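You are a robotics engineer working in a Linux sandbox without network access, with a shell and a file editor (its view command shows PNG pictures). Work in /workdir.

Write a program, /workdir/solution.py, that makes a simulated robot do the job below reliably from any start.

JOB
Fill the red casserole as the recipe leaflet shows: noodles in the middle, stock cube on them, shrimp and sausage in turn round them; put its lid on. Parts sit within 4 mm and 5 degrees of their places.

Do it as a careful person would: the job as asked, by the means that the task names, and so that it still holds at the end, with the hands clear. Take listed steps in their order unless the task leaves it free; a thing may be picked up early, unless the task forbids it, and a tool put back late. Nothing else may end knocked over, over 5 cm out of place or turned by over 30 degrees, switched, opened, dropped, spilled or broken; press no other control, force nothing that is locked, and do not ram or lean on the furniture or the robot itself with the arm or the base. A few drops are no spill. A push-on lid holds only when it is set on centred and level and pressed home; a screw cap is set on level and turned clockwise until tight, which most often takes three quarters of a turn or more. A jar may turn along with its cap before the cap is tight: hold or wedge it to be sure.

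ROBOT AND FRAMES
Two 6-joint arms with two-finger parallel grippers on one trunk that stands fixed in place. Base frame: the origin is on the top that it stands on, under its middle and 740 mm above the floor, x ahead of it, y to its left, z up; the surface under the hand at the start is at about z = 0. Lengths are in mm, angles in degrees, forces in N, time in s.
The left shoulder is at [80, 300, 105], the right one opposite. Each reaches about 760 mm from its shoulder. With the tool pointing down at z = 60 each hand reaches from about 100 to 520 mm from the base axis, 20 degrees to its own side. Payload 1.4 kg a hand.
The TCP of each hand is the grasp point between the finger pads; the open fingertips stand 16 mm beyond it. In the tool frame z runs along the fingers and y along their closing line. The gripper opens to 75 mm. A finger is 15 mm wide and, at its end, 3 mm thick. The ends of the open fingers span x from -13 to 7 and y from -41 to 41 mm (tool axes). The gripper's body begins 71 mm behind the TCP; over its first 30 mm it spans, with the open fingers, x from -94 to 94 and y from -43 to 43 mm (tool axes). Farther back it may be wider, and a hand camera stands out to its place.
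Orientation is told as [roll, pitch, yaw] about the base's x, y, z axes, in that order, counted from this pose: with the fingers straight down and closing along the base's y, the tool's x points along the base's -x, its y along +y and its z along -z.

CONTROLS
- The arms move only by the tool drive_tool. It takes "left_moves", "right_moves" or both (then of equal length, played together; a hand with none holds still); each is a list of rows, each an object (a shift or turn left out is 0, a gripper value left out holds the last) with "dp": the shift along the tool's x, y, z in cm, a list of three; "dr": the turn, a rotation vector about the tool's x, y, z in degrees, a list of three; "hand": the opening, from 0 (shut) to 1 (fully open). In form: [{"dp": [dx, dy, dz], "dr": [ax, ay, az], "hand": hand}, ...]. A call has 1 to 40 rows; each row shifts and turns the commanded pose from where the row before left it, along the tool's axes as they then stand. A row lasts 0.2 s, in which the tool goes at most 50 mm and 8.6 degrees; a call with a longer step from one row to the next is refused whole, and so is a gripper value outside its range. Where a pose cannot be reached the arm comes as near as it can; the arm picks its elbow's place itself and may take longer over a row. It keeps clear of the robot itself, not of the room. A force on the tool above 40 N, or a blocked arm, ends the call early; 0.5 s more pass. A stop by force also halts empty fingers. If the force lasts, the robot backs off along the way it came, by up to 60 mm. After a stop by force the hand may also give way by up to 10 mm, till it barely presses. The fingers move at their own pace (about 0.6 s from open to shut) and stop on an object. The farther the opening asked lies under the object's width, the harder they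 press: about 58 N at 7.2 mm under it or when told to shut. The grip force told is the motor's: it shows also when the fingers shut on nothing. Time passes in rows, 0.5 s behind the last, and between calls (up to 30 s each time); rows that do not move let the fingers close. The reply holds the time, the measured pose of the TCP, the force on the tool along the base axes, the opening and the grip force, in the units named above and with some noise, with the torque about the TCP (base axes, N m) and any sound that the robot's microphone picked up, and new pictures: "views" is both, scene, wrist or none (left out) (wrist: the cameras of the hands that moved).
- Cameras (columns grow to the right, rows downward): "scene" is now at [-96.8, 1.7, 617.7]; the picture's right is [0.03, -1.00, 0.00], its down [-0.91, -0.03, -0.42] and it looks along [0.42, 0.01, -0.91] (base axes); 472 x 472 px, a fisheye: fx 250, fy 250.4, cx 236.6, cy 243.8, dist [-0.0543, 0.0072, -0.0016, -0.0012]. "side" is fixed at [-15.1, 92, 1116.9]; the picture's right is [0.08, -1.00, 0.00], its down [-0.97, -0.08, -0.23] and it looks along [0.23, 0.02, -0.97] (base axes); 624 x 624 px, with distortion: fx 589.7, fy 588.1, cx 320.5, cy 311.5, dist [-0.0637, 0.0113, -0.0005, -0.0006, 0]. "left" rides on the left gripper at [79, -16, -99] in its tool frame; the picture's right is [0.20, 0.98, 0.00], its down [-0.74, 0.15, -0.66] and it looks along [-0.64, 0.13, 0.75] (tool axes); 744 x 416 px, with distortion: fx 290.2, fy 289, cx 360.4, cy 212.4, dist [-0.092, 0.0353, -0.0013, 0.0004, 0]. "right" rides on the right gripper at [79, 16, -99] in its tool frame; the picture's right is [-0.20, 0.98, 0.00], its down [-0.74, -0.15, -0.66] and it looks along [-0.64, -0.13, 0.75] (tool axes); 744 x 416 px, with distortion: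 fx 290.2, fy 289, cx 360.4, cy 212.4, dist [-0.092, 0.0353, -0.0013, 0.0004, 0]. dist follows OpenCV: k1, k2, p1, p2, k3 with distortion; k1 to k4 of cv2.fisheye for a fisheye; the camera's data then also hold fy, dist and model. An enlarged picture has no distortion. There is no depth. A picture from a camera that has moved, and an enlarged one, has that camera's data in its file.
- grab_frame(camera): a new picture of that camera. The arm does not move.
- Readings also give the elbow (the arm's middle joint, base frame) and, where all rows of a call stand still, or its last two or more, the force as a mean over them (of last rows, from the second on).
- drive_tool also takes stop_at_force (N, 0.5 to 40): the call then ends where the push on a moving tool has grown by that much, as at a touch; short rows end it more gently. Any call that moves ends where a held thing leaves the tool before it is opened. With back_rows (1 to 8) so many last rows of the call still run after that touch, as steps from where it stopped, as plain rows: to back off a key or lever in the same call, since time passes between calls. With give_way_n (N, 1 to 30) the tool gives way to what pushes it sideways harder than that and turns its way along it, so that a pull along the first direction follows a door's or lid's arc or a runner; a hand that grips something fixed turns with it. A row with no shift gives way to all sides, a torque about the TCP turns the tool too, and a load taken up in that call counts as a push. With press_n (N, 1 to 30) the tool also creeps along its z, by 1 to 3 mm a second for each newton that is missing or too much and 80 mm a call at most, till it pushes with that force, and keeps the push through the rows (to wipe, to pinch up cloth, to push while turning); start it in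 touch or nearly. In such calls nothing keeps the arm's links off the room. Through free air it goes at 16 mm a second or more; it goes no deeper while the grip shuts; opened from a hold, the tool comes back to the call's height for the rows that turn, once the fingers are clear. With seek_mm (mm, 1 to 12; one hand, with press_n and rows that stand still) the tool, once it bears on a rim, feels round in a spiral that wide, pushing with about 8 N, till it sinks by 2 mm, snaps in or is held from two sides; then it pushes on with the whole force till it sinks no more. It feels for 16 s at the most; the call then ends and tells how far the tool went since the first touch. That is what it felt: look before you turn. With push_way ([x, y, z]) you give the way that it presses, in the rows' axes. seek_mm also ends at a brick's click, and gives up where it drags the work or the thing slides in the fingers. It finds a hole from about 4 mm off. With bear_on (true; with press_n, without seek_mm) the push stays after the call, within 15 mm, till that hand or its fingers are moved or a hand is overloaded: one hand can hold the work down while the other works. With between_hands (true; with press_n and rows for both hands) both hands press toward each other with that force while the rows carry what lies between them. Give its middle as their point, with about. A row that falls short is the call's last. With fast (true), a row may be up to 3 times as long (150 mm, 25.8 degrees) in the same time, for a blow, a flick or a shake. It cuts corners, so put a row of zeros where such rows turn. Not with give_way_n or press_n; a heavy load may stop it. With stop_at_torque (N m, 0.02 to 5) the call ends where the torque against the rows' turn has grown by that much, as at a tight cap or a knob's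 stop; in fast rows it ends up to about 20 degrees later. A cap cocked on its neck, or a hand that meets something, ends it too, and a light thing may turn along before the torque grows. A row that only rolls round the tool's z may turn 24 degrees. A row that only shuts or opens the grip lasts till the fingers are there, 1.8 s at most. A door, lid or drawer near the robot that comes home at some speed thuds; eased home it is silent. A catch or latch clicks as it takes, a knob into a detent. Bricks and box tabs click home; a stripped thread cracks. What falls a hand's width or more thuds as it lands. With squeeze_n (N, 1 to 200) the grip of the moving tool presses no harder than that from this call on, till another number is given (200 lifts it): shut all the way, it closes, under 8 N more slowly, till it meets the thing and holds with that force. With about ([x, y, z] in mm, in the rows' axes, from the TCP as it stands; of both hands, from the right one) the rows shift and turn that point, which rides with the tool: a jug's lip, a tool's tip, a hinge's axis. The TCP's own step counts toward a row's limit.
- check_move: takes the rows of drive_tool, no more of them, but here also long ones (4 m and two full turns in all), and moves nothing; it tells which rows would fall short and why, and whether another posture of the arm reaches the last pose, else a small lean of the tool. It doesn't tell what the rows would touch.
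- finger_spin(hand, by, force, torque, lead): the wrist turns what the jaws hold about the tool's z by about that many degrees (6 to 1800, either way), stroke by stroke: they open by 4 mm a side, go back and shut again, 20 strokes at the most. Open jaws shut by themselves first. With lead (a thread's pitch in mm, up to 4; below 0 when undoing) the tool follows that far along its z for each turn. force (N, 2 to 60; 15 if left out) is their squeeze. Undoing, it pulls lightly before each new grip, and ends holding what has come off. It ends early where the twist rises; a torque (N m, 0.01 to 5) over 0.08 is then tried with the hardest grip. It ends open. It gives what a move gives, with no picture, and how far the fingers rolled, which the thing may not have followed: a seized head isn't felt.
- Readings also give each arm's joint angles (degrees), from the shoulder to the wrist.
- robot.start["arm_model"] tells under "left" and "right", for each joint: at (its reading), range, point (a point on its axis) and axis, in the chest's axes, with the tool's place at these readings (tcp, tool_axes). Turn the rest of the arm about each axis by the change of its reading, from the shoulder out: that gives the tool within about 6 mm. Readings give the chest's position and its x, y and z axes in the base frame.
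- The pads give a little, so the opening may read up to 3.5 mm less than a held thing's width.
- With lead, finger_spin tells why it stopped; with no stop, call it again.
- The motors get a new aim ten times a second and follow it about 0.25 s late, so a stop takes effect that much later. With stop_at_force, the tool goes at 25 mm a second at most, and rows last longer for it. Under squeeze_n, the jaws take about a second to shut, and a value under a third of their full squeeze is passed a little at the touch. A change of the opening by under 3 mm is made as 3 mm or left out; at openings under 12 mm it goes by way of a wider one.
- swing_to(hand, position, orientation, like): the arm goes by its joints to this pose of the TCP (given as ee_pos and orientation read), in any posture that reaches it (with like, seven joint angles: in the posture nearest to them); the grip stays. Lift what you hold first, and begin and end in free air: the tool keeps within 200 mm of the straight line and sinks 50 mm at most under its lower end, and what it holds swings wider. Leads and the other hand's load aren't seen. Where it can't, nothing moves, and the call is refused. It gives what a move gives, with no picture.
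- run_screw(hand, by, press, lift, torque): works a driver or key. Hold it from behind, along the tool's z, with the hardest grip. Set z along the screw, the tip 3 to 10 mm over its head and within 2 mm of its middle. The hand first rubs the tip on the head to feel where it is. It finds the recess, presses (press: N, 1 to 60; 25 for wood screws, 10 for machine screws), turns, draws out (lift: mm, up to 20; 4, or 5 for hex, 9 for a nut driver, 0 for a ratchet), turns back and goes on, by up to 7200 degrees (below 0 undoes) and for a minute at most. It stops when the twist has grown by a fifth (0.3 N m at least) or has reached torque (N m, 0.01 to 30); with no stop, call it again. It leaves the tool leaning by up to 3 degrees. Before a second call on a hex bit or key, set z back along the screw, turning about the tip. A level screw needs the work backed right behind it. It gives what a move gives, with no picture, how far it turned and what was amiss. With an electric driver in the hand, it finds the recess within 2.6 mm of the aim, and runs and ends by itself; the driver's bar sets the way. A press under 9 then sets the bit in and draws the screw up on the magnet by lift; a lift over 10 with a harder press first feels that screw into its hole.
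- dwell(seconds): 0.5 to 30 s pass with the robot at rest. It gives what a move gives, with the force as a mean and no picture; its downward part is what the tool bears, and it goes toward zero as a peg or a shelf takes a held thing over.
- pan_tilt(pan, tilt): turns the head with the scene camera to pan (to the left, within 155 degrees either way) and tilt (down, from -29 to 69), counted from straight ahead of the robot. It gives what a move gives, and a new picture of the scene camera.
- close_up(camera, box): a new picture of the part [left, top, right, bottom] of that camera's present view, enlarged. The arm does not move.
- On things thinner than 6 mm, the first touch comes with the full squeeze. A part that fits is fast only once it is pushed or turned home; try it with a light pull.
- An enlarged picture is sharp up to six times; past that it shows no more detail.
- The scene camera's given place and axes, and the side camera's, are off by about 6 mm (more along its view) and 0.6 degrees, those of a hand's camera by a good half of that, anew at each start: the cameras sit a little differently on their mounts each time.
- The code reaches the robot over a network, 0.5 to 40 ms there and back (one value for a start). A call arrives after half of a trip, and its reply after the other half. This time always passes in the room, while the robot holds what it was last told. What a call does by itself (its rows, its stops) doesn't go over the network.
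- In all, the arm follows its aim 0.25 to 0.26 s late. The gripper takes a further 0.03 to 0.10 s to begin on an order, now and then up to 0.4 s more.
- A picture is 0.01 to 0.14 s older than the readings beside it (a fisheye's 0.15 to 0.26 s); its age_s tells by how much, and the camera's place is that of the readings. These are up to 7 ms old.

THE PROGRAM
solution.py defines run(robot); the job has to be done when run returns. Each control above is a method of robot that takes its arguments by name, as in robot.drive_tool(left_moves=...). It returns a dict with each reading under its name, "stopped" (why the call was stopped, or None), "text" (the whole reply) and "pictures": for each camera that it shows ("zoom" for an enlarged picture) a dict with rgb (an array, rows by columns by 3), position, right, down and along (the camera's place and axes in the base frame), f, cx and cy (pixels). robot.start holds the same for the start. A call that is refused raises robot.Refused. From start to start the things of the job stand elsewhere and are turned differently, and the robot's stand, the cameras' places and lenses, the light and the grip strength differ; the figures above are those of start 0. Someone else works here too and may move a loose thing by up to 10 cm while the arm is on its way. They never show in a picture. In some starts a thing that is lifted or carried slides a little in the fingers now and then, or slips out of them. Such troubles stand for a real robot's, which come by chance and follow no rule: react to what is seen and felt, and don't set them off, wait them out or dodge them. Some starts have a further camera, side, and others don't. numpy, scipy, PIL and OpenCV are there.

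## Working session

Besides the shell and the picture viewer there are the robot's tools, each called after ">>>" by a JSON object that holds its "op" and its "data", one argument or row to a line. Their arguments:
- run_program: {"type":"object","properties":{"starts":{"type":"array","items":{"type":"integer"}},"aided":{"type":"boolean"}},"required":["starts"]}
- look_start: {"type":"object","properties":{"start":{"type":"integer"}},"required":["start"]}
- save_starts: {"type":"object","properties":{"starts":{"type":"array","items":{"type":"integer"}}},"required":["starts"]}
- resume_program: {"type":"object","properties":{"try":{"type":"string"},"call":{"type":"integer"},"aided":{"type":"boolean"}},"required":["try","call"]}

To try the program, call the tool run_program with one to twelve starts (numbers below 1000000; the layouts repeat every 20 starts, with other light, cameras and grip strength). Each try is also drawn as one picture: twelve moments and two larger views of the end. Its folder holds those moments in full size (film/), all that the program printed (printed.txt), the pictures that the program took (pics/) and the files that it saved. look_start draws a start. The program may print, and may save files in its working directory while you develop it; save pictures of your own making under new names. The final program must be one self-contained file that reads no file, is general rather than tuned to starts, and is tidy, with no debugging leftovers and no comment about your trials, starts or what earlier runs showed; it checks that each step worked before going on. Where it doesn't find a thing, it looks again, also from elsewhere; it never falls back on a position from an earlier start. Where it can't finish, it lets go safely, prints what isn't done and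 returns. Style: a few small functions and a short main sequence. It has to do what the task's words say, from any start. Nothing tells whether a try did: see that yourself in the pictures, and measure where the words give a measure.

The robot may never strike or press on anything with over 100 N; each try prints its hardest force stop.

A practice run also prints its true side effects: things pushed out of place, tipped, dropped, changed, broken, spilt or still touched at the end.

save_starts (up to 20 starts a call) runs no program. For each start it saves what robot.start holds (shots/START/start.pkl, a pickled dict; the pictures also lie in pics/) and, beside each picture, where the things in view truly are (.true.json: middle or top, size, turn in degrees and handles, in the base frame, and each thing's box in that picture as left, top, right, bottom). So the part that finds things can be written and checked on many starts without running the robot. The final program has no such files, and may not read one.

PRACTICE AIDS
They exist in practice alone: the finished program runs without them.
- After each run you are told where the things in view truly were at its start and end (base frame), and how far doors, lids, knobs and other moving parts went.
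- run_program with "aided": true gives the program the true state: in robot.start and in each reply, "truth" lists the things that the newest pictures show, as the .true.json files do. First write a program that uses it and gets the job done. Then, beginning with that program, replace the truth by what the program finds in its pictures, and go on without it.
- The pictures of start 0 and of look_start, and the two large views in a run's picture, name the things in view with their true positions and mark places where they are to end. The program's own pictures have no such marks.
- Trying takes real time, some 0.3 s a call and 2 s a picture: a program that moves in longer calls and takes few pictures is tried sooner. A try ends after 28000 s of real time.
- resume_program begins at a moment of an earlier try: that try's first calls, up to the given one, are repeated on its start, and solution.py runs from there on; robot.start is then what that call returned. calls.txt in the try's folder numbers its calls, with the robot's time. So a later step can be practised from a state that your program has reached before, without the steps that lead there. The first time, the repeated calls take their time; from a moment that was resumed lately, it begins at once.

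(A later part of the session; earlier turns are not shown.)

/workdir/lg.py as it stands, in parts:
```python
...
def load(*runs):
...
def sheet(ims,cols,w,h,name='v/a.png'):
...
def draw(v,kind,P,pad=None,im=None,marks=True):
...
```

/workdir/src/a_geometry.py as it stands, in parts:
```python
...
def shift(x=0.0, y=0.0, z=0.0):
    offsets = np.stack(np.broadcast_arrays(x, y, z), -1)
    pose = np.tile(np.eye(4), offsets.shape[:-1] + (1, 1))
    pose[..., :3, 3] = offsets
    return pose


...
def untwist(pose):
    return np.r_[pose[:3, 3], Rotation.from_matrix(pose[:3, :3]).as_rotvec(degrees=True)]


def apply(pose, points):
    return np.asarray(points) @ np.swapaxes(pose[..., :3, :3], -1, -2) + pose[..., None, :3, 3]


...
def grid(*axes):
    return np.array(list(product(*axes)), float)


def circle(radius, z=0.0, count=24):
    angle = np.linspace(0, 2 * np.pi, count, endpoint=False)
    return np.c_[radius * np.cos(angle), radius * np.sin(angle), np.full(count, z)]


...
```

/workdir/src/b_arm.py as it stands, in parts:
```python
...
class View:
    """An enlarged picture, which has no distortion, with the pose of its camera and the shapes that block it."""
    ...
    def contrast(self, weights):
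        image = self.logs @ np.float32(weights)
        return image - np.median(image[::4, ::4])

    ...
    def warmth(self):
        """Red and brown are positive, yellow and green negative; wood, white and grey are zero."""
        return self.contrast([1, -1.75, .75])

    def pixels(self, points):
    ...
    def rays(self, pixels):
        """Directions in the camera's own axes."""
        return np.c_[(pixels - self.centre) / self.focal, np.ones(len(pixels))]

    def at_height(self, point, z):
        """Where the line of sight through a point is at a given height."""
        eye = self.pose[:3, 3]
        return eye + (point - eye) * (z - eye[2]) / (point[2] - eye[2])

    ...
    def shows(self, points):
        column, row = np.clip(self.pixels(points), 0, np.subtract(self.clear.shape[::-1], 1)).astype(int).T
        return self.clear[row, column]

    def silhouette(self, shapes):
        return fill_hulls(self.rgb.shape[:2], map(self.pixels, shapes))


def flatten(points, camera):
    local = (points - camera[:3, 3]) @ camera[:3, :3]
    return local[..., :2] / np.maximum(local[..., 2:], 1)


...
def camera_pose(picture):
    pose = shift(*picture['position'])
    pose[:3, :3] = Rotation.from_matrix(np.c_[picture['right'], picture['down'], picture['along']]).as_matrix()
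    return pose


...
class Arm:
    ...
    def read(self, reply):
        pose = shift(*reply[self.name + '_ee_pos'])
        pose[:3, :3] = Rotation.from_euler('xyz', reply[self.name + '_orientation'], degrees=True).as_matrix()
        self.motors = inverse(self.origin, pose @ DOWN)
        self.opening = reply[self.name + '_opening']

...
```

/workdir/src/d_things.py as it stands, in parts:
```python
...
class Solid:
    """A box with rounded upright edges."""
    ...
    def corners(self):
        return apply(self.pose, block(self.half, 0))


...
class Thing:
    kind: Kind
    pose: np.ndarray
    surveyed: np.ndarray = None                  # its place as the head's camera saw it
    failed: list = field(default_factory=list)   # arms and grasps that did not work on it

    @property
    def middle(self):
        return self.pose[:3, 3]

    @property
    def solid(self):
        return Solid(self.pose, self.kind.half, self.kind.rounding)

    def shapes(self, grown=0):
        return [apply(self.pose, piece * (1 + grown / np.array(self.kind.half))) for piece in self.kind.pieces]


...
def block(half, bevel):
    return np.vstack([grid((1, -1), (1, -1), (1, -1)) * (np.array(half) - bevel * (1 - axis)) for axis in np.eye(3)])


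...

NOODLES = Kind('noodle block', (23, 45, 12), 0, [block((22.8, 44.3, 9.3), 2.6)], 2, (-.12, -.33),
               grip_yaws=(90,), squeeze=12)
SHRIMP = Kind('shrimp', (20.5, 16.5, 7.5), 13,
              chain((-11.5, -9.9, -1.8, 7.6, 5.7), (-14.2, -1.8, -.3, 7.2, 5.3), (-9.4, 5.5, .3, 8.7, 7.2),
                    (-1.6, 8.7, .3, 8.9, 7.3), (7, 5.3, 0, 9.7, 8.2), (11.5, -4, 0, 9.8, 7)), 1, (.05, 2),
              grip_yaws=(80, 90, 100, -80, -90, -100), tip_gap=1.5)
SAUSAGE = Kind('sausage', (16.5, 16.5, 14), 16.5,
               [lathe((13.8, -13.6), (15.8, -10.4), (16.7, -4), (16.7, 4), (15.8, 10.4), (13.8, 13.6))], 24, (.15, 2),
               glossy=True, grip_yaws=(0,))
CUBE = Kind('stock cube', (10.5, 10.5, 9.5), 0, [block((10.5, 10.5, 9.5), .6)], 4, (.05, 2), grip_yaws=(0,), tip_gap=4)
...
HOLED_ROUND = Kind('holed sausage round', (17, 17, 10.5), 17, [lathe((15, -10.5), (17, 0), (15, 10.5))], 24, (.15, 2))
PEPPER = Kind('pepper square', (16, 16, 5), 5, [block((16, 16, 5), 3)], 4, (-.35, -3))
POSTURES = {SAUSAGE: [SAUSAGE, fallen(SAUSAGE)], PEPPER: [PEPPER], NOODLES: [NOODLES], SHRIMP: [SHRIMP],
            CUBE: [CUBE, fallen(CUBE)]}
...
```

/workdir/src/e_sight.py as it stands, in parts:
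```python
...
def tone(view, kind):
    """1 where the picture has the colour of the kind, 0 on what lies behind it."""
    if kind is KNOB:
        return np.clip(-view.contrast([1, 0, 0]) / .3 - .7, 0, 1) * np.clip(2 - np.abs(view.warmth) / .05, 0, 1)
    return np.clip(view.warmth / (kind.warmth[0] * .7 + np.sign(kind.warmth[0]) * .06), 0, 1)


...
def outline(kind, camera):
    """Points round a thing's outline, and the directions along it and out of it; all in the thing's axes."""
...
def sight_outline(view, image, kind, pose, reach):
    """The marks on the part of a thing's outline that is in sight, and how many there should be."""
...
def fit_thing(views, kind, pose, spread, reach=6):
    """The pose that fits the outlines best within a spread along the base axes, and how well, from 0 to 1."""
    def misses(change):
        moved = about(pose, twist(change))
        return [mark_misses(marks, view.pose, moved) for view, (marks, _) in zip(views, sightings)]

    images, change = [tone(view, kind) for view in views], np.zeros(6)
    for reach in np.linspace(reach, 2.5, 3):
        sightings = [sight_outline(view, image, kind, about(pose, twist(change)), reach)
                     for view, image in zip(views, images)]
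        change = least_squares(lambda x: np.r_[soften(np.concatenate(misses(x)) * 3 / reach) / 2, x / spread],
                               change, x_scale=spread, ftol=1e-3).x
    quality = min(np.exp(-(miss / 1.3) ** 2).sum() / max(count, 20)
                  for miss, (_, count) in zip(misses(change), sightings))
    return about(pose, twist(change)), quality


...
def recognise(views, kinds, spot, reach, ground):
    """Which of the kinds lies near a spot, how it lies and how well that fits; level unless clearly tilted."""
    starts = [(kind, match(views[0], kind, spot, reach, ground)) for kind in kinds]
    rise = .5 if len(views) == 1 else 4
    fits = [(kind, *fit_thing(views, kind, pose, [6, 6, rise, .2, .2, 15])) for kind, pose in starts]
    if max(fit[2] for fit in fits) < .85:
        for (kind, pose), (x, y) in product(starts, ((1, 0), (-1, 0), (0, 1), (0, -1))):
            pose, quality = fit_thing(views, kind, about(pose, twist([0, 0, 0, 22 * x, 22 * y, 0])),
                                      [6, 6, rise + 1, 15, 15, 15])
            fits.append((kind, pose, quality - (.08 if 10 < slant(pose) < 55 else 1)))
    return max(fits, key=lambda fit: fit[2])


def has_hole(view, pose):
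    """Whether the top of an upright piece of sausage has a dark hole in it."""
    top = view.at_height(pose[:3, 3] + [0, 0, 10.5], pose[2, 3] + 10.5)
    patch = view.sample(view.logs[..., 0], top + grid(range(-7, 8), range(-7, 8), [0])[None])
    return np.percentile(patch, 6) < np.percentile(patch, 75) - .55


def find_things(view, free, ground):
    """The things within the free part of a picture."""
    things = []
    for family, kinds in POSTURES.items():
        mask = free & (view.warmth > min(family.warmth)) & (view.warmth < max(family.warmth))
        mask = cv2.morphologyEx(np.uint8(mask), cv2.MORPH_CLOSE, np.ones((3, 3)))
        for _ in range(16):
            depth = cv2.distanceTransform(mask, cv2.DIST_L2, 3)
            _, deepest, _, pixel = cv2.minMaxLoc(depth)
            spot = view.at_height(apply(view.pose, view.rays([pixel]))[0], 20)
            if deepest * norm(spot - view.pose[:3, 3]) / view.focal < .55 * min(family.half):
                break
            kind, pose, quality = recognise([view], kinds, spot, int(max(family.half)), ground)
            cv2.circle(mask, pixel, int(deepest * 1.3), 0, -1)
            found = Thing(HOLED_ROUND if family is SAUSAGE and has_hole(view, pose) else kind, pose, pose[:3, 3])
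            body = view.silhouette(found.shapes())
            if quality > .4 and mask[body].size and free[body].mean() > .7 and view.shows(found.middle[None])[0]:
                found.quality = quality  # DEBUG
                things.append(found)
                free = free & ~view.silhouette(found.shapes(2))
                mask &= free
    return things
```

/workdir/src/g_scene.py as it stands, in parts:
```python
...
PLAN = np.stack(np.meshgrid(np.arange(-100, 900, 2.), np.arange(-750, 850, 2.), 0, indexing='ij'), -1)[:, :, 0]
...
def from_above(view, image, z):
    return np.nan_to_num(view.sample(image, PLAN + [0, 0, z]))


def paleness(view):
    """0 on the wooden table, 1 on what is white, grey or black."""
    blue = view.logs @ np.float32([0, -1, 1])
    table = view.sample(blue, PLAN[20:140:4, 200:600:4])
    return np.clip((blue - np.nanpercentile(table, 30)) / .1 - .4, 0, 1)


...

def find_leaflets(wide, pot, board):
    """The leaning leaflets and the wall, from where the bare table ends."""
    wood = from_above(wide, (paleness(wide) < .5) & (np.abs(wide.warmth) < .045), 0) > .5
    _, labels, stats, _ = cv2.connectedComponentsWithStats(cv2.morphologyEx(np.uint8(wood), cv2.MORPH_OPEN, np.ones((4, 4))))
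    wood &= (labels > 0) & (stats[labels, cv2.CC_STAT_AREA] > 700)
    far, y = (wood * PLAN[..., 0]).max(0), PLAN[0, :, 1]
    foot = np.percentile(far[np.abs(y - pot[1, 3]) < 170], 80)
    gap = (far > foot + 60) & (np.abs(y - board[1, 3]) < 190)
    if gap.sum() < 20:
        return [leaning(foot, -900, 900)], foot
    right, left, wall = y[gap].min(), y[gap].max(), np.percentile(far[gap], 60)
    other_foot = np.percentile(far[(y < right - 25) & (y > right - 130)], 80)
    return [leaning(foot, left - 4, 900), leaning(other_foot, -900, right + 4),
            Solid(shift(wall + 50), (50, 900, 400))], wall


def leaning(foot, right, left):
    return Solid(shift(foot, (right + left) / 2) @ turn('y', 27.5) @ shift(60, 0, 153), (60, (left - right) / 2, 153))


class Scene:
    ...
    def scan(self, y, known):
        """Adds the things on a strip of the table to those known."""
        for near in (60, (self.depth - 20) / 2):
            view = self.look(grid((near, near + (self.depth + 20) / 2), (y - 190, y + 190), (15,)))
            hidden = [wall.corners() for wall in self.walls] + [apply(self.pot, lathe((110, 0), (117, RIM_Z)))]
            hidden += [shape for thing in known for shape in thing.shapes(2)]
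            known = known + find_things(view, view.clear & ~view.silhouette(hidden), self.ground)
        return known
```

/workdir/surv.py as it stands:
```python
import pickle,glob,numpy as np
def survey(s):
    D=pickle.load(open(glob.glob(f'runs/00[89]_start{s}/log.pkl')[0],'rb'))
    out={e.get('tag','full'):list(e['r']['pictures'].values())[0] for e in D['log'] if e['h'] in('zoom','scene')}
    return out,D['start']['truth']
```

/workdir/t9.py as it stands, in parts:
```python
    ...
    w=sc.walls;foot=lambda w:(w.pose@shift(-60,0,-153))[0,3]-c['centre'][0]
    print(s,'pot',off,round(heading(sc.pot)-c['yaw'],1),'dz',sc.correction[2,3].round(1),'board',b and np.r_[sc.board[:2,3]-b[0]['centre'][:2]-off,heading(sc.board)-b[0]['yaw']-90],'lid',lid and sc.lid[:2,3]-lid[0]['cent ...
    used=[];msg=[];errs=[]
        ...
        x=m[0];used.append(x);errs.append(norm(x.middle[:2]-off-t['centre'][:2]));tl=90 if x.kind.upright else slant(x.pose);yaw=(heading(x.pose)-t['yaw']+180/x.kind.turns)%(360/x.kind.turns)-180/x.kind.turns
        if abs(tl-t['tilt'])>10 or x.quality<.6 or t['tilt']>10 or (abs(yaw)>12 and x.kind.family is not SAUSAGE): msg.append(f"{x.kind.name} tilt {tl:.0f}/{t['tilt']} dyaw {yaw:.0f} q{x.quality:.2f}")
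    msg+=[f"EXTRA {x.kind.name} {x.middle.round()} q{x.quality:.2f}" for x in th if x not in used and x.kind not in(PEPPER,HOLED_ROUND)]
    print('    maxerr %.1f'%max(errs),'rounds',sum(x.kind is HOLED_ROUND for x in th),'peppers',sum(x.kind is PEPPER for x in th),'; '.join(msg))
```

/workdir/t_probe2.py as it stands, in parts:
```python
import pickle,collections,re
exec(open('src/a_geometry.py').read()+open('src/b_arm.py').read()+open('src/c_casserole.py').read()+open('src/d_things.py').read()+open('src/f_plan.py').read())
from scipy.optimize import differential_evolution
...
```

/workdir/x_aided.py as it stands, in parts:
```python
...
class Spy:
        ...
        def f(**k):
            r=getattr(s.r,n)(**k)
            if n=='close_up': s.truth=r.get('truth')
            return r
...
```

```bash
cd /workdir; python3 - <<'E'
s=open('src/d_things.py').read()
s=s.replace("        return apply(self.pose, block(self.half, 0))","        return np.maximum(apply(self.pose, block(self.half, 0)), [-np.inf, -np.inf, 0])")
open('src/d_things.py','w').write(s)
s=open('src/e_sight.py').read()
s=s.replace("    if max(fit[2] for fit in fits) < .85:","    if len(views) > 1 and max(fit[2] for fit in fits) < .85:")
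open('src/e_sight.py','w').write(s)
s=open('t9.py').read()
s=s.replace("if abs(tl-t['tilt'])>10 or x.quality<.6 or t['tilt']>10 or","if abs(tl-t['tilt'])>45 or x.quality<.55 or")
s+='''    if len(sys.argv)>1:
        for k in('near','far'):
            v=View(S[k],sc.correction@camera_pose(S[k]));im=v.rgb.astype(np.uint8)
            for x in th: draw(v,x.kind,x.pose,im=im,marks=False)
            ims.append((f'{s}',im))
if ims: sheet(ims,3,472,472)
'''
s=s.replace("out={}","out={};ims=[]")
open('t9.py','w').write(s)
E
time python3 t9.py
```

```text
20 pot [-0.9 12. ] 0.9 dz -5.4 board [] lid [-0.1  3. ] leaf [ 175.  177. -194. -368.  371.] t 0.4 1.0
    maxerr 5.5 rounds 3 peppers 3 MISSED boiled shrimp [155.0, -26.0, 16.0] 0; MISSED stock cube [365.0, -204.0, 11.0] 90; EXTRA shrimp [ 366. -185.    7.] q0.42
21 pot [-2.4 -0.1] 0.4 dz -6.8 board [] lid [1.4 0.1] leaf [ 186.  190. -226. -388.  390.] t 0.4 0.9
    maxerr 3.7 rounds 2 peppers 3 
22 pot [-4.7 -0.2] -0.4 dz -2.5 board [] lid [8.7 3.2] leaf [ 175.  161. -162. -388.  357.] t 0.4 0.9
    maxerr 13.8 rounds 2 peppers 1 noodle block tilt 0/0 dyaw -2 q0.55
23 pot [ 9.2 -3.3] 0.6 dz -1.4 board [] lid [-1.2 -0.7] leaf [ 217.  209. -227. -379.  409.] t 0.4 0.9
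    maxerr 3.4 rounds 3 peppers 3 shrimp tilt 0/31 dyaw 6 q0.53; MISSED stock cube [480.0, -270.0, 10.0] 0; EXTRA stock cube [ -9. -29.  10.] q0.60; EXTRA shrimp [ 494. -273.    7.] q0.49
24 pot [2.6 7.5] 0.7 dz 4.6 board [] lid [0.4 1.5] leaf [ 181.  181. -216. -372.  375.] t 0.4 0.6
    maxerr 3.4 rounds 2 peppers 3 shrimp tilt 0/26 dyaw -10 q0.51; shrimp tilt 0/20 dyaw 13 q0.56; noodle block tilt 0/0 dyaw -2 q0.49; MISSED stock cube [613.0, -272.0, 10.0] 0; EXTRA shrimp [ 616. -261.    7.] q0.52
25 pot [7.  0.6] 0.5 dz 12.8 board [] lid [3.  1.4] leaf [ 197.  189. -220. -382.  387.] t 0.4 0.6
    maxerr 3.2 rounds 2 peppers 2 sausage tilt 90/25 dyaw -72 q0.88; sausage tilt 90/0 dyaw 83 q0.92; stock cube tilt 90/19 dyaw -81 q0.86
26 pot [5.5 4.1] -0.3 dz 1.7 board [-3.5  0.9  0. ] lid [2.5 0.9] leaf [ 195.  191. -258. -376.  391.] t 0.4 0.6
    maxerr 6.8 rounds 2 peppers 3 sausage tilt 90/0 dyaw 75 q0.79; noodle block tilt 0/0 dyaw 1 q0.54; noodle block tilt 0/0 dyaw -4 q0.41; MISSED stock cube [523.0, -347.0, 19.0] 0; EXTRA sausage [ 259. -513.   14.] q0.96; EXTRA shrimp [ 540. -346.    7.] q0.61
27 pot [ 9.  -5.1] 0.1 dz -1.0 board [] lid [5.  2.1] leaf [ 185.  179. -217. -379.  381.] t 0.4 0.6
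    maxerr 4.3 rounds 2 peppers 2 shrimp tilt 0/39 dyaw 101 q0.50; shrimp tilt 0/0 dyaw -13 q0.69; noodle block tilt 0/0 dyaw -1 q0.54; MISSED stock cube [451.0, -191.0, 19.0] 0; EXTRA shrimp [ 458. -193.   16.] q0.43
28 pot [-3.7 -1.8] 1.0 dz -6.6 board [] lid [-3.3 -0.2] leaf [ 173.  181. -234. -384.  377.] t 0.4 1.1
    maxerr 8.8 rounds 2 peppers 2 EXTRA stock cube [30. 22. 10.] q0.41
29 pot [5.9 2.1] 0.6 dz -2.4 board [] lid [2.1 1.9] leaf [ 208.  202. -171. -379.  404.] t 0.4 0.5
    maxerr 3.4 rounds 2 peppers 1 MISSED stock cube [650.0, 8.0, 10.0] 0; EXTRA shrimp [659.  13.   7.] q0.49
30 pot [ 0.1 -1.2] 0.3 dz -3.0 board [-3.1  1.2  0. ] lid [0.9 1.2] leaf [ 207.  195. -194. -382.  395.] t 0.4 0.6
    maxerr 5.4 rounds 2 peppers 3 MISSED smoked sausage chunk [468.0, -300.0, 23.0] 0; noodle block tilt 0/0 dyaw -1 q0.52; MISSED stock cube [592.0, -340.0, 10.0] 0; EXTRA sausage [ 200. -466.   16.] q0.99; EXTRA shrimp [ 465. -302.   16.] q0.79; EXTRA shrimp [ 589. -339.    7.] q0.55
31 pot [1.2 7.5] 1.1 dz 5.9 board [] lid [-2.2  1.5] leaf [ 173.  177. -217. -379.  373.] t 0.4 0.8
    maxerr 4.6 rounds 2 peppers 2 MISSED boiled shrimp [577.0, -165.0, 7.0] 0; noodle block tilt 0/0 dyaw -2 q0.48; EXTRA sausage [ 566. -151.   16.] q0.55
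32 pot [10.   6.1] 0.5 dz -5.7 board [] lid [0.  0.9] leaf [ 210.  208. -203. -371.  412.] t 0.4 0.5
    maxerr 12.7 rounds 2 peppers 2 MISSED stock cube [600.0, -104.0, 10.0] 0; EXTRA shrimp [615. -96.   7.] q0.54
33 pot [-0.1 -1.3] 0.7 dz -5.0 board [] lid [2.1 1.3] leaf [ 168.  168. -207. -375.  372.] t 0.4 0.6
    maxerr 2.4 rounds 3 peppers 1 MISSED boiled shrimp [178.0, 38.0, 16.0] 0; sausage tilt 90/0 dyaw 63 q0.92; MISSED stock cube [510.0, -90.0, 10.0] 0; EXTRA shrimp [514. -88.   7.] q0.42
34 pot [ 9.7 13.2] 0.8 dz -1.4 board [] lid [-0.7  0.8] leaf [ 218.  214. -207. -365.  414.] t 0.4 2.1
    maxerr 3.7 rounds 3 peppers 3 shrimp tilt 0/24 dyaw 13 q0.53; sausage tilt 90/25 dyaw -51 q0.90; MISSED stock cube [561.0, -211.0, 10.0] 0; EXTRA shrimp [ 575. -192.    7.] q0.46
35 pot [ 5.4 -0.7] 0.3 dz -8.9 board [] lid [1.6 1.7] leaf [ 193.  181. -212. -386.  379.] t 0.4 0.6
    maxerr 3.0 rounds 2 peppers 2 
36 pot [6.4 1.3] 0.1 dz -10.7 board [] lid [3.6 1.7] leaf [ 230.  222. -216. -382.  426.] t 0.4 0.7
    maxerr 5.5 rounds 2 peppers 2 shrimp tilt 0/0 dyaw -16 q0.71; sausage tilt 90/0 dyaw 34 q0.92; sausage tilt 90/37 dyaw -8 q0.85; MISSED stock cube [575.0, -124.0, 10.0] 0; EXTRA shrimp [ 584. -122.    7.] q0.52
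37 pot [-5.2 -5. ] 0.2 dz -11.2 board [] lid [ 2.2 -0. ] leaf [ 192.  184. -229. -393.  386.] t 0.4 0.5
    maxerr 4.5 rounds 2 peppers 1 MISSED stock cube [591.0, -184.0, 10.0] 0; EXTRA shrimp [ 586. -188.    7.] q0.59
38 pot [11.8  6.1] 0.5 dz -4.9 board [] lid [3.2 0.9] leaf [ 197.  193. -138. -372.  395.] t 0.4 0.7
    maxerr 4.3 rounds 2 peppers 3 sausage tilt 90/0 dyaw -68 q0.84; sausage tilt 90/0 dyaw 35 q0.90; noodle block tilt 0/0 dyaw -1 q0.46; stock cube tilt 90/0 dyaw 89 q0.92; EXTRA stock cube [ 266. -404.   10.] q0.64
39 pot [6.6 0.3] 0.5 dz 3.7 board [] lid [ 1.4 -0.3] leaf [ 187.  189. -220. -386.  387.] t 0.4 1.1
    maxerr 2.2 rounds 2 peppers 2 sausage tilt 90/0 dyaw 62 q0.84; sausage tilt 90/0 dyaw 53 q0.93; EXTRA stock cube [39. 27. 10.] q0.41
real	0m24.548s
user	0m24.241s
sys	0m0.548s
```

```bash
cd /workdir; python3 t9.py 26 30 31 >/dev/null
```

```text
(no output)
```

View /workdir/v/a.png

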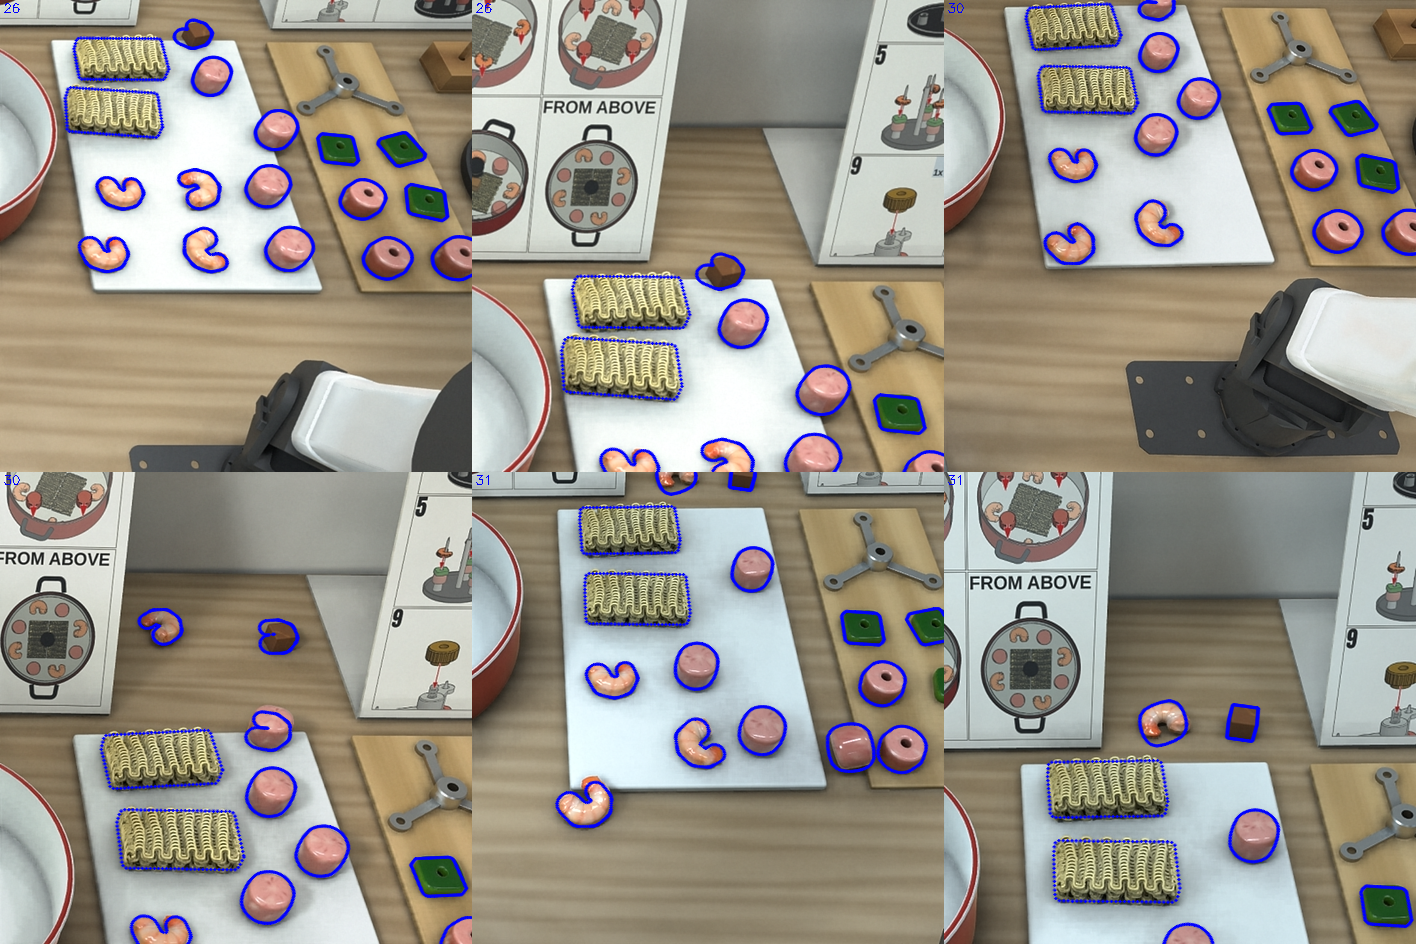

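```bash
cd /workdir; cat > t4.py <<'E'
from lg import *
from scipy.spatial import cKDTree
L=load('016_start1','016_start2','014_start1')
def fitshape(k,make,x0,sig,L=L,tags=('top','hover','check','shut'),sp=[1.5,1.5,.3,.3,.3,1.]):
    S=[l for l in L if l['kind']==k.name and l['tag'] in tags and 'P' in l and l['tilt']<3 and norm(l['P'][:3,3]-l['at'])<15]
    x=np.array(x0,float)
    for it in range(3):
        k.pieces=make(x);obs=[];E=[]
        for l in S:
            v=l['view'];P,q=fit_thing([v],k,l['P'],np.array(sp),4);m,n=sight_outline(v,tone(v,k),k,P,3.5)
            if q<.35: continue
            cam=inv(P)@v.pose;obs.append((cam,m[2][:,:2]*norm(cam[:3,3])));E.append(np.r_[untwist(inv(l['P'])@P)[[0,1,2,5]],q])
        def res(x):
            k.pieces=make(x);r=[]
            for cam,o in obs:
                p,a,out=outline(k,cam);d=norm(cam[:3,3]);f=flatten(p,cam)*d;nn=flatten(p+.3*out,cam)*d-f;nn/=norm(nn,axis=1)[:,None]
                i=cKDTree(f).query(o)[1];r.append(((o-f[i])*nn[i]).sum(1))
            return np.r_[np.concatenate(r),(x-x0)/sig]
        r=least_squares(res,x,loss='soft_l1',f_scale=.5,diff_step=None,jac=lambda x:np.array([(res(x+.15*e)-res(x-.15*e))/.3 for e in np.eye(len(x))]).T,max_nfev=3);x=r.x
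        print(k.name,len(obs),'rms',np.round(np.sqrt(np.mean(r.fun**2)),2),'pose mean',np.mean(E,0).round(2).tolist(),'sd',np.std(E,0).round(2).tolist())
    print(x.round(1).tolist())
if __name__=='__main__':
  fitshape(NOODLES,lambda x:[np.vstack([grid((a,-a),(b,-b),(z,)) for a,b,z in x.reshape(-1,3)])],[21,41,11,22.8,44,6,22.8,44,-6,21,42,-9],1.)
E
python3 t4.py
python3 - <<'E'
s=open('/workdir/src/e_sight.py').read()
a=s.index("def find_things")
s=s[:a]+'''def find_things(view, free, ground):
    """The things within the free part of a picture, each with how well it fits."""
    things = []
    for families in ([SAUSAGE], [PEPPER], [NOODLES], [SHRIMP, CUBE]):
        low, high = sorted(families[0].warmth)
        coloured = (view.warmth > low) & (view.warmth < high) & ((view.contrast([1, -1, 0]) > 0) | (low < 0))
        mask = cv2.morphologyEx(np.uint8(coloured & free), cv2.MORPH_CLOSE, np.ones((3, 3)))
        for _ in range(16):
            _, deepest, _, pixel = cv2.minMaxLoc(cv2.distanceTransform(mask, cv2.DIST_L2, 3))
            spot = view.at_height(apply(view.pose, view.rays([pixel]))[0], 20)
            if deepest * norm(spot - view.pose[:3, 3]) / view.focal < .55 * min(families[0].half):
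                break
            cv2.circle(mask, pixel, int(deepest * 1.3), 0, -1)
            kinds = [kind for family in families for kind in POSTURES[family]]
            kind, pose, quality = recognise([view], kinds, spot, int(max(families[0].half)), ground)
            thing = Thing(HOLED_ROUND if kind.family is SAUSAGE and has_hole(view, pose) else kind, pose, quality)
            body = view.silhouette(thing.shapes())
            if quality > .35 and (coloured & free)[body].sum() > .65 * (body & view.clear).sum() > 0:
                things.append(thing)
                free = free & ~view.silhouette(thing.shapes(2))
                mask &= free
    return things
'''
open('/workdir/src/e_sight.py','w').write(s)
s=open('/workdir/src/d_things.py').read()
s=s.replace("""    surveyed: np.ndarray = None                  # its place as the head's camera saw it
""","""    quality: float = 1                           # how well its outline fitted
    surveyed: np.ndarray = None                  # its place as the head's camera saw it
""")
open('/workdir/src/d_things.py','w').write(s)
s=open('/workdir/src/g_scene.py').read()
a=s.index("def find_leaflets");b=s.index("def leaning")
s=s[:a]+'''def find_leaflets(wide, pot, board):
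    """The leaning leaflets and the wall, from where the bare table ends, and the wall's x."""
    pale = from_above(wide, paleness(wide), 0) > .5
    wood = np.uint8(~pale & (np.abs(from_above(wide, wide.warmth + 1, 0) - 1) < .045))
    _, labels, stats, _ = cv2.connectedComponentsWithStats(cv2.morphologyEx(wood, cv2.MORPH_OPEN, np.ones((4, 4))))
    x, y = PLAN[:, 0, 0], PLAN[0, :, 1]
    far = (((labels > 0) & (stats[labels, cv2.CC_STAT_AREA] > 700)) * x[:, None]).max(0)
    foot = np.percentile(far[np.abs(y - pot[1, 3]) < 170], 80)
    gap = (pale[(x > foot + 8) & (x < foot + 24)].mean(0) < .3) & (np.abs(y - board[1, 3]) < 190)
    gap = cv2.morphologyEx(np.uint8(gap), cv2.MORPH_OPEN, np.ones((25, 1))).ravel() > 0
    if not gap.any():
        return [leaning(foot, -900, 900)], foot
    wall = np.percentile(far[gap], 70)
    return [leaning(foot, y[gap].max(), 900), leaning(foot, -900, y[gap].min()),
            Solid(shift(wall + 50), (50, 900, 400))], wall


'''+s[b:]
s=s.replace("""            known = known + find_things(view, view.clear & ~view.silhouette(hidden), self.ground)
""","""            found = find_things(view, view.clear & ~view.silhouette(hidden), self.ground)
            known = known + [thing for thing in found if view.shows(np.vstack(thing.shapes(8))).all()]
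""")
open('/workdir/src/g_scene.py','w').write(s)
E
python3 t9.py | cut -c1-250
```

```text
noodle block 20 rms 0.83 pose mean [1.17, 0.08, -0.02, 0.07, 0.76] sd [0.85, 0.66, 0.06, 0.24, 0.12]
noodle block 20 rms 0.83 pose mean [1.19, 0.1, -0.01, 0.1, 0.84] sd [0.76, 0.69, 0.04, 0.28, 0.06]
noodle block 20 rms 0.77 pose mean [1.25, 0.12, -0.0, 0.11, 0.85] sd [0.77, 0.69, 0.03, 0.3, 0.05]
[22.9, 34.7, 6.1, 22.5, 44.0, 7.3, 21.9, 42.9, -6.7, 20.7, 42.4, -9.1]
20 pot [-0.9 12. ] 0.9 dz -5.4 board [] lid [-0.1  3. ] leaf [ 175.  175. -188. -374.  375.] t 0.4 0.9
    maxerr 5.5 rounds 2 peppers 1 stock cube tilt 90/90 dyaw 87 q0.80
21 pot [-2.4 -0.1] 0.4 dz -6.8 board [] lid [1.4 0.1] leaf [ 190.  190. -216. -332.  392.] t 0.4 1.0
    maxerr 3.1 rounds 2 peppers 1 MISSED smoked sausage chunk [442.0, -235.0, 14.0] 0
22 pot [-4.7 -0.2] -0.4 dz -2.5 board [] lid [8.7 3.2] leaf [ 179.  179. -158. -392.  361.] t 0.4 0.7
    maxerr 13.8 rounds 1 peppers 1 noodle block tilt 0/0 dyaw -2 q0.55
23 pot [ 9.2 -3.3] 0.6 dz -1.4 board [] lid [-1.2 -0.7] leaf [ 219.  219. -215. -385.  415.] t 0.4 1.3
    maxerr 3.4 rounds 1 peppers 3 shrimp tilt 0/31 dyaw 6 q0.53; EXTRA stock cube [ 173. -364.   10.] q0.38
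24 pot [2.6 7.5] 0.7 dz 4.6 board [] lid [0.4 1.5] leaf [ 183.  183. -206. -378.  381.] t 0.4 0.8
    maxerr 3.4 rounds 2 peppers 1 shrimp tilt 0/26 dyaw -10 q0.51; shrimp tilt 0/20 dyaw 13 q0.55; noodle block tilt 0/0 dyaw -2 q0.49
25 pot [7.  0.6] 0.5 dz 12.8 board [] lid [3.  1.4] leaf [ 199.  199. -212. -388.  389.] t 0.4 0.9
    maxerr 3.2 rounds 2 peppers 1 sausage tilt 90/25 dyaw -72 q0.88; sausage tilt 90/0 dyaw 83 q0.92
26 pot [5.5 4.1] -0.3 dz 1.7 board [-3.5  0.9  0. ] lid [2.5 0.9] leaf [ 197.  197. -242. -380.  391.] t 0.4 0.9
    maxerr 10.8 rounds 2 peppers 3 sausage tilt 90/0 dyaw 75 q0.79; noodle block tilt 0/0 dyaw 1 q0.54; noodle block tilt 0/0 dyaw -4 q0.41
27 pot [ 9.  -5.1] 0.1 dz -1.0 board [] lid [5.  2.1] leaf [ 187.  187. -207. -383.  383.] t 0.4 0.9
    maxerr 4.8 rounds 2 peppers 1 MISSED boiled shrimp [405.0, -198.0, 14.0] 39; shrimp tilt 0/0 dyaw -15 q0.70; noodle block tilt 0/0 dyaw -1 q0.54; EXTRA stock cube [ 417. -200.   11.] q0.53
28 pot [-3.7 -1.8] 1.0 dz -6.6 board [] lid [-3.3 -0.2] leaf [ 175.  175. -224. -390.  379.] t 0.4 0.9
    maxerr 8.8 rounds 2 peppers 1 sausage tilt 90/0 dyaw -52 q0.91
29 pot [5.9 2.1] 0.6 dz -2.4 board [] lid [2.1 1.9] leaf [ 208.  208. -167. -385.  406.] t 0.4 0.9
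    maxerr 3.4 rounds 1 peppers 1 noodle block tilt 0/0 dyaw -0 q0.52
30 pot [ 0.1 -1.2] 0.3 dz -3.0 board [-3.1  1.2  0. ] lid [0.9 1.2] leaf [ 209.  209. -182. -388.  395.] t 0.4 0.9
    maxerr 6.0 rounds 2 peppers 3 noodle block tilt 0/0 dyaw -0 q0.49
31 pot [1.2 7.5] 1.1 dz 5.9 board [] lid [-2.2  1.5] leaf [ 177.  177. -209. -385.  377.] t 0.4 0.9
    maxerr 4.6 rounds 2 peppers 1 noodle block tilt 0/0 dyaw -2 q0.48
32 pot [10.   6.1] 0.5 dz -5.7 board [] lid [0.  0.9] leaf [ 212.  212. -197. -377.  414.] t 0.4 1.1
    maxerr 12.7 rounds 2 peppers 1 MISSED boiled shrimp [267.0, 17.0, 16.0] 0; MISSED boiled shrimp [262.0, -45.0, 16.0] 0
33 pot [-0.1 -1.3] 0.7 dz -5.0 board [] lid [2.1 1.3] leaf [ 172.  172. -201. -379.  372.] t 0.4 0.8
    maxerr 2.4 rounds 2 peppers 1 sausage tilt 90/0 dyaw 63 q0.92; stock cube tilt 90/0 dyaw 90 q0.85
34 pot [ 9.7 13.2] 0.8 dz -1.4 board [] lid [-0.7  0.8] leaf [ 218.  218. -193. -369.  414.] t 0.4 0.9
    maxerr 3.7 rounds 2 peppers 3 shrimp tilt 0/24 dyaw 13 q0.53; sausage tilt 90/25 dyaw -51 q0.90; noodle block tilt 0/0 dyaw -0 q0.43
35 pot [ 5.4 -0.7] 0.3 dz -8.9 board [] lid [1.6 1.7] leaf [ 195.  195. -202. -392.  383.] t 0.4 0.8
    maxerr 3.0 rounds 2 peppers 1 noodle block tilt 0/0 dyaw 3 q0.53
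36 pot [6.4 1.3] 0.1 dz -10.7 board [] lid [3.6 1.7] leaf [ 232.  232. -210. -386.  428.] t 0.4 1.0
    maxerr 5.5 rounds 2 peppers 1 MISSED boiled shrimp [220.0, -12.0, 14.0] 31; shrimp tilt 0/0 dyaw -16 q0.71; sausage tilt 90/0 dyaw 34 q0.92; sausage tilt 90/37 dyaw -8 q0.85
37 pot [-5.2 -5. ] 0.2 dz -11.2 board [] lid [ 2.2 -0. ] leaf [ 194.  194. -223. -397.  390.] t 0.4 0.8
    maxerr 4.5 rounds 1 peppers 1 noodle block tilt 0/0 dyaw -1 q0.53
38 pot [11.8  6.1] 0.5 dz -4.9 board [] lid [3.2 0.9] leaf [ 201.  201. -130. -376.  399.] t 0.4 0.9
    maxerr 4.3 rounds 2 peppers 2 sausage tilt 90/0 dyaw -68 q0.84; sausage tilt 90/0 dyaw 35 q0.90; noodle block tilt 0/0 dyaw -1 q0.46; stock cube tilt 90/0 dyaw 89 q0.92
39 pot [6.6 0.3] 0.5 dz 3.7 board [] lid [ 1.4 -0.3] leaf [ 189.  189. -212. -390.  391.] t 0.4 0.9
    maxerr 2.2 rounds 2 peppers 1 sausage tilt 90/0 dyaw 62 q0.84; sausage tilt 90/0 dyaw 52 q0.91; stock cube tilt 90/0 dyaw 89 q0.97
```

```bash
cd /workdir; cat > t10.py <<'E'
from lg import *
from surv import survey
ims=[]
for s,k in ((32,'near'),(36,'near'),(21,'far'),(38,'far')):
    S,T=survey(s);v=View(S[k],camera_pose(S[k]));ims+=[(f'{s}',v.rgb),('',128+500*v.warmth)]
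sheet(ims,4,380,380)
E
python3 t10.py
```

```text
(no output)
```

View /workdir/v/a.png

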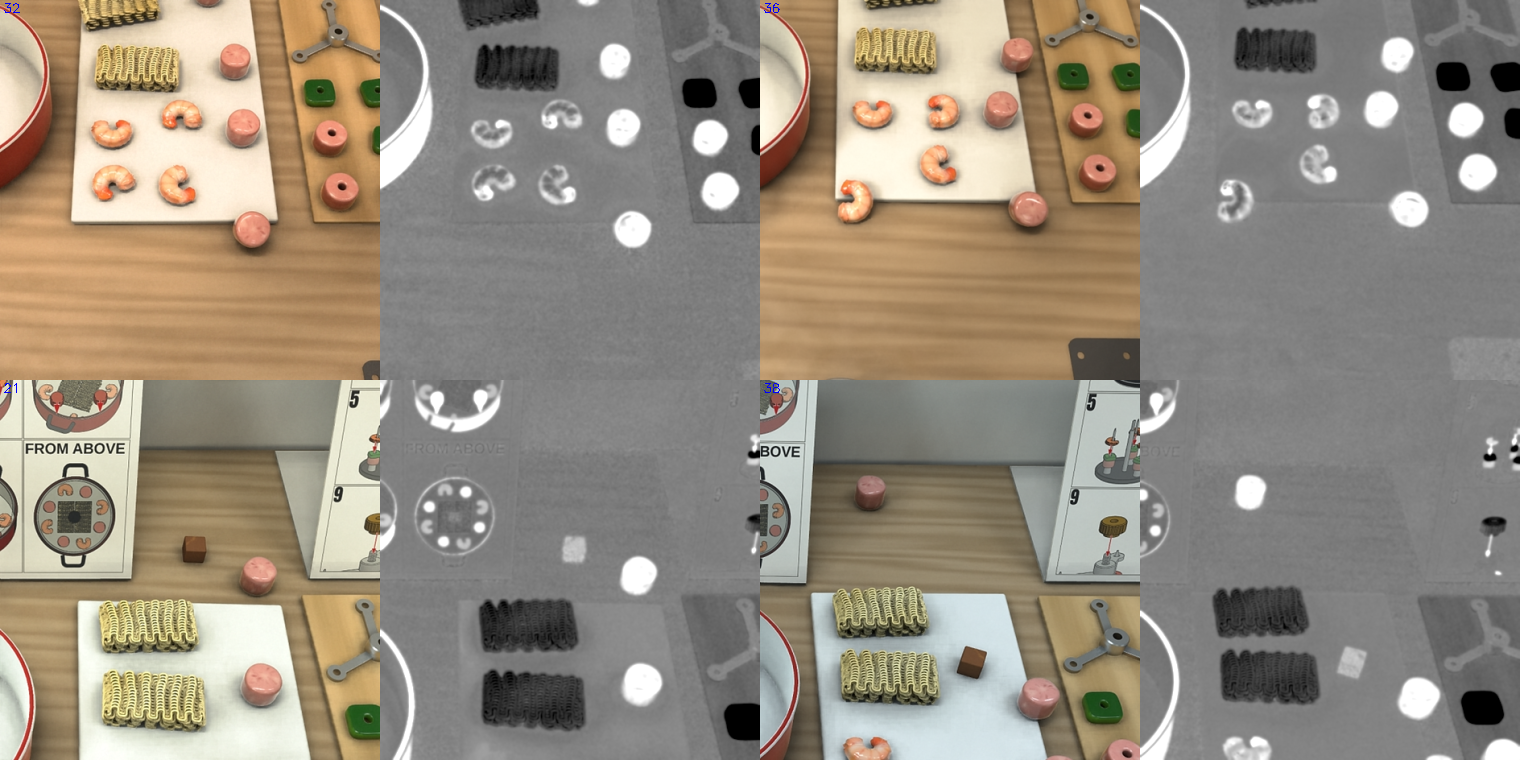

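```bash
cd /workdir; python3 - <<'E'
s=open('src/b_arm.py').read()
s=s.replace('''        return self.contrast([1, -1.75, .75])
''','''        burnt_out = np.clip((self.rgb[..., 0] - 232) / 15, 0, 1) * np.clip(self.logs @ [10, 0, -10] - 2.6, 0, 1)
        return self.contrast([1, -1.75, .75]) + .08 * burnt_out
''')
open('src/b_arm.py','w').write(s)
s=open('src/g_scene.py').read()
s=s.replace('''    pale = from_above(wide, paleness(wide), 0) > .5
    wood = np.uint8(~pale & (np.abs(from_above(wide, wide.warmth + 1, 0) - 1) < .045))
''','''    plain, pale = from_above(wide, np.abs(wide.warmth) < .05, 0) > .5, from_above(wide, paleness(wide), 0) > .5
    wood, paper = np.uint8(plain & ~pale), plain & pale
''').replace("gap = (pale[(x > foot + 8) & (x < foot + 24)].mean(0) < .3)","gap = (paper[(x > foot + 8) & (x < foot + 24)].mean(0) < .4)")
open('src/g_scene.py','w').write(s)
s=open('src/d_things.py').read()
s=s.replace("block((22.8, 44.3, 9.3), 2.6)","block((23, 44.5, 10), 2.6)")
open('src/d_things.py','w').write(s)
s=open('src/e_sight.py').read()
s=s.replace('''    quality = min(np.exp(-(miss / 1.3) ** 2).sum() / max(count, 20)
                  for miss, (_, count) in zip(misses(change), sightings))
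''','''    quality = min(np.exp(-(miss / (1 + view.pixel_size(pose[:3, 3]))) ** 2).sum() / max(count, 20)
                  for view, miss, (_, count) in zip(views, misses(change), sightings))
''')
a=s.index("def find_things")
s=s[:a]+'''def has_colours(view, thing, coloured):
    """Whether most of a thing has its colour, with a red tail on a shrimp and nothing red about the cube."""
    body = view.silhouette(thing.shapes()) & view.clear
    red = (view.warmth[body] > .22).sum() / max(body.sum(), 1)
    return coloured[body].sum() > .6 * body.sum() and {SHRIMP: red > .03, CUBE: red < .03}.get(thing.kind.family, True)


def find_things(view, free, ground):
    """The things within the free part of a picture."""
    things = []
    for family, kinds in POSTURES.items():
        low, high = sorted(family.warmth)
        coloured = (view.warmth > low) & (view.warmth < high) & ((view.contrast([1, -1, 0]) > 0) | (low < 0))
        mask = cv2.morphologyEx(np.uint8(coloured & free), cv2.MORPH_CLOSE, np.ones((3, 3)))
        for _ in range(16):
            _, deepest, _, pixel = cv2.minMaxLoc(cv2.distanceTransform(mask, cv2.DIST_L2, 3))
            spot = view.at_height(apply(view.pose, view.rays([pixel]))[0], 20)
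            if deepest * view.pixel_size(spot) < .55 * min(family.half):
                break
            cv2.circle(mask, pixel, int(deepest * 1.3), 0, -1)
            thing = Thing(*recognise([view], kinds, spot, int(max(family.half)), ground))
            if thing.quality > .4 and has_colours(view, thing, coloured & free):
                if family is SAUSAGE and has_hole(view, thing.pose):
                    thing.kind = HOLED_ROUND
                things.append(thing)
                free = free & ~view.silhouette(thing.shapes(2))
                mask &= free
    return things
'''
open('src/e_sight.py','w').write(s)
s=open('src/b_arm.py').read()
s=s.replace('''    def at_height(self''','''    def pixel_size(self, point):
        return norm(point - self.pose[:3, 3]) / self.focal

    def at_height(self''')
open('src/b_arm.py','w').write(s)
s=open('t9.py').read()
s=s.replace("if abs(tl-t['tilt'])>45 or x.quality<.55 or (abs(yaw)>12","if x.quality<.6 or (abs(yaw)>18 and x.kind.family is not CUBE")
s=s.replace("    print(s,'pot'","    if 0: print(s,'pot'").replace("print('    maxerr","print(s,np.array([w[0].pose[1,3]-w[0].half[1],w[1].pose[1,3]+w[1].half[1]]).round()-c['centre'][1],'maxerr")
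open('t9.py','w').write(s)
E
python3 t9.py | cut -c1-250
```

```text
20 [-188. -374.] maxerr 5.7 rounds 2 peppers 1 
21 [-216. -394.] maxerr 3.7 rounds 2 peppers 1 
22 [-158. -392.] maxerr 13.8 rounds 1 peppers 1 
23 [-215. -385.] maxerr 3.4 rounds 1 peppers 3 
24 [-206. -378.] maxerr 3.4 rounds 2 peppers 1 shrimp tilt 0/26 dyaw -10 q0.60
25 [-212. -388.] maxerr 3.2 rounds 2 peppers 1 
26 [-242. -380.] maxerr 10.8 rounds 2 peppers 3 noodle block tilt 0/0 dyaw -1 q0.60
27 [-207. -383.] maxerr 4.8 rounds 2 peppers 1 shrimp tilt 0/39 dyaw 101 q0.57
28 [-224. -390.] maxerr 8.8 rounds 2 peppers 1 
29 [-167. -385.] maxerr 3.4 rounds 1 peppers 1 
30 [-182. -388.] maxerr 6.0 rounds 2 peppers 3 
31 [-209. -385.] maxerr 4.6 rounds 2 peppers 1 
32 [-197. -377.] maxerr 12.7 rounds 2 peppers 1 
33 [-201. -379.] maxerr 2.4 rounds 2 peppers 1 
34 [-193. -369.] maxerr 3.7 rounds 2 peppers 3 
35 [-202. -392.] maxerr 3.0 rounds 2 peppers 1 
36 [-210. -386.] maxerr 5.5 rounds 2 peppers 1 
37 [-223. -397.] maxerr 4.5 rounds 1 peppers 1 
38 [-130. -376.] maxerr 4.3 rounds 2 peppers 2 
39 [-212. -390.] maxerr 2.0 rounds 2 peppers 1 
```

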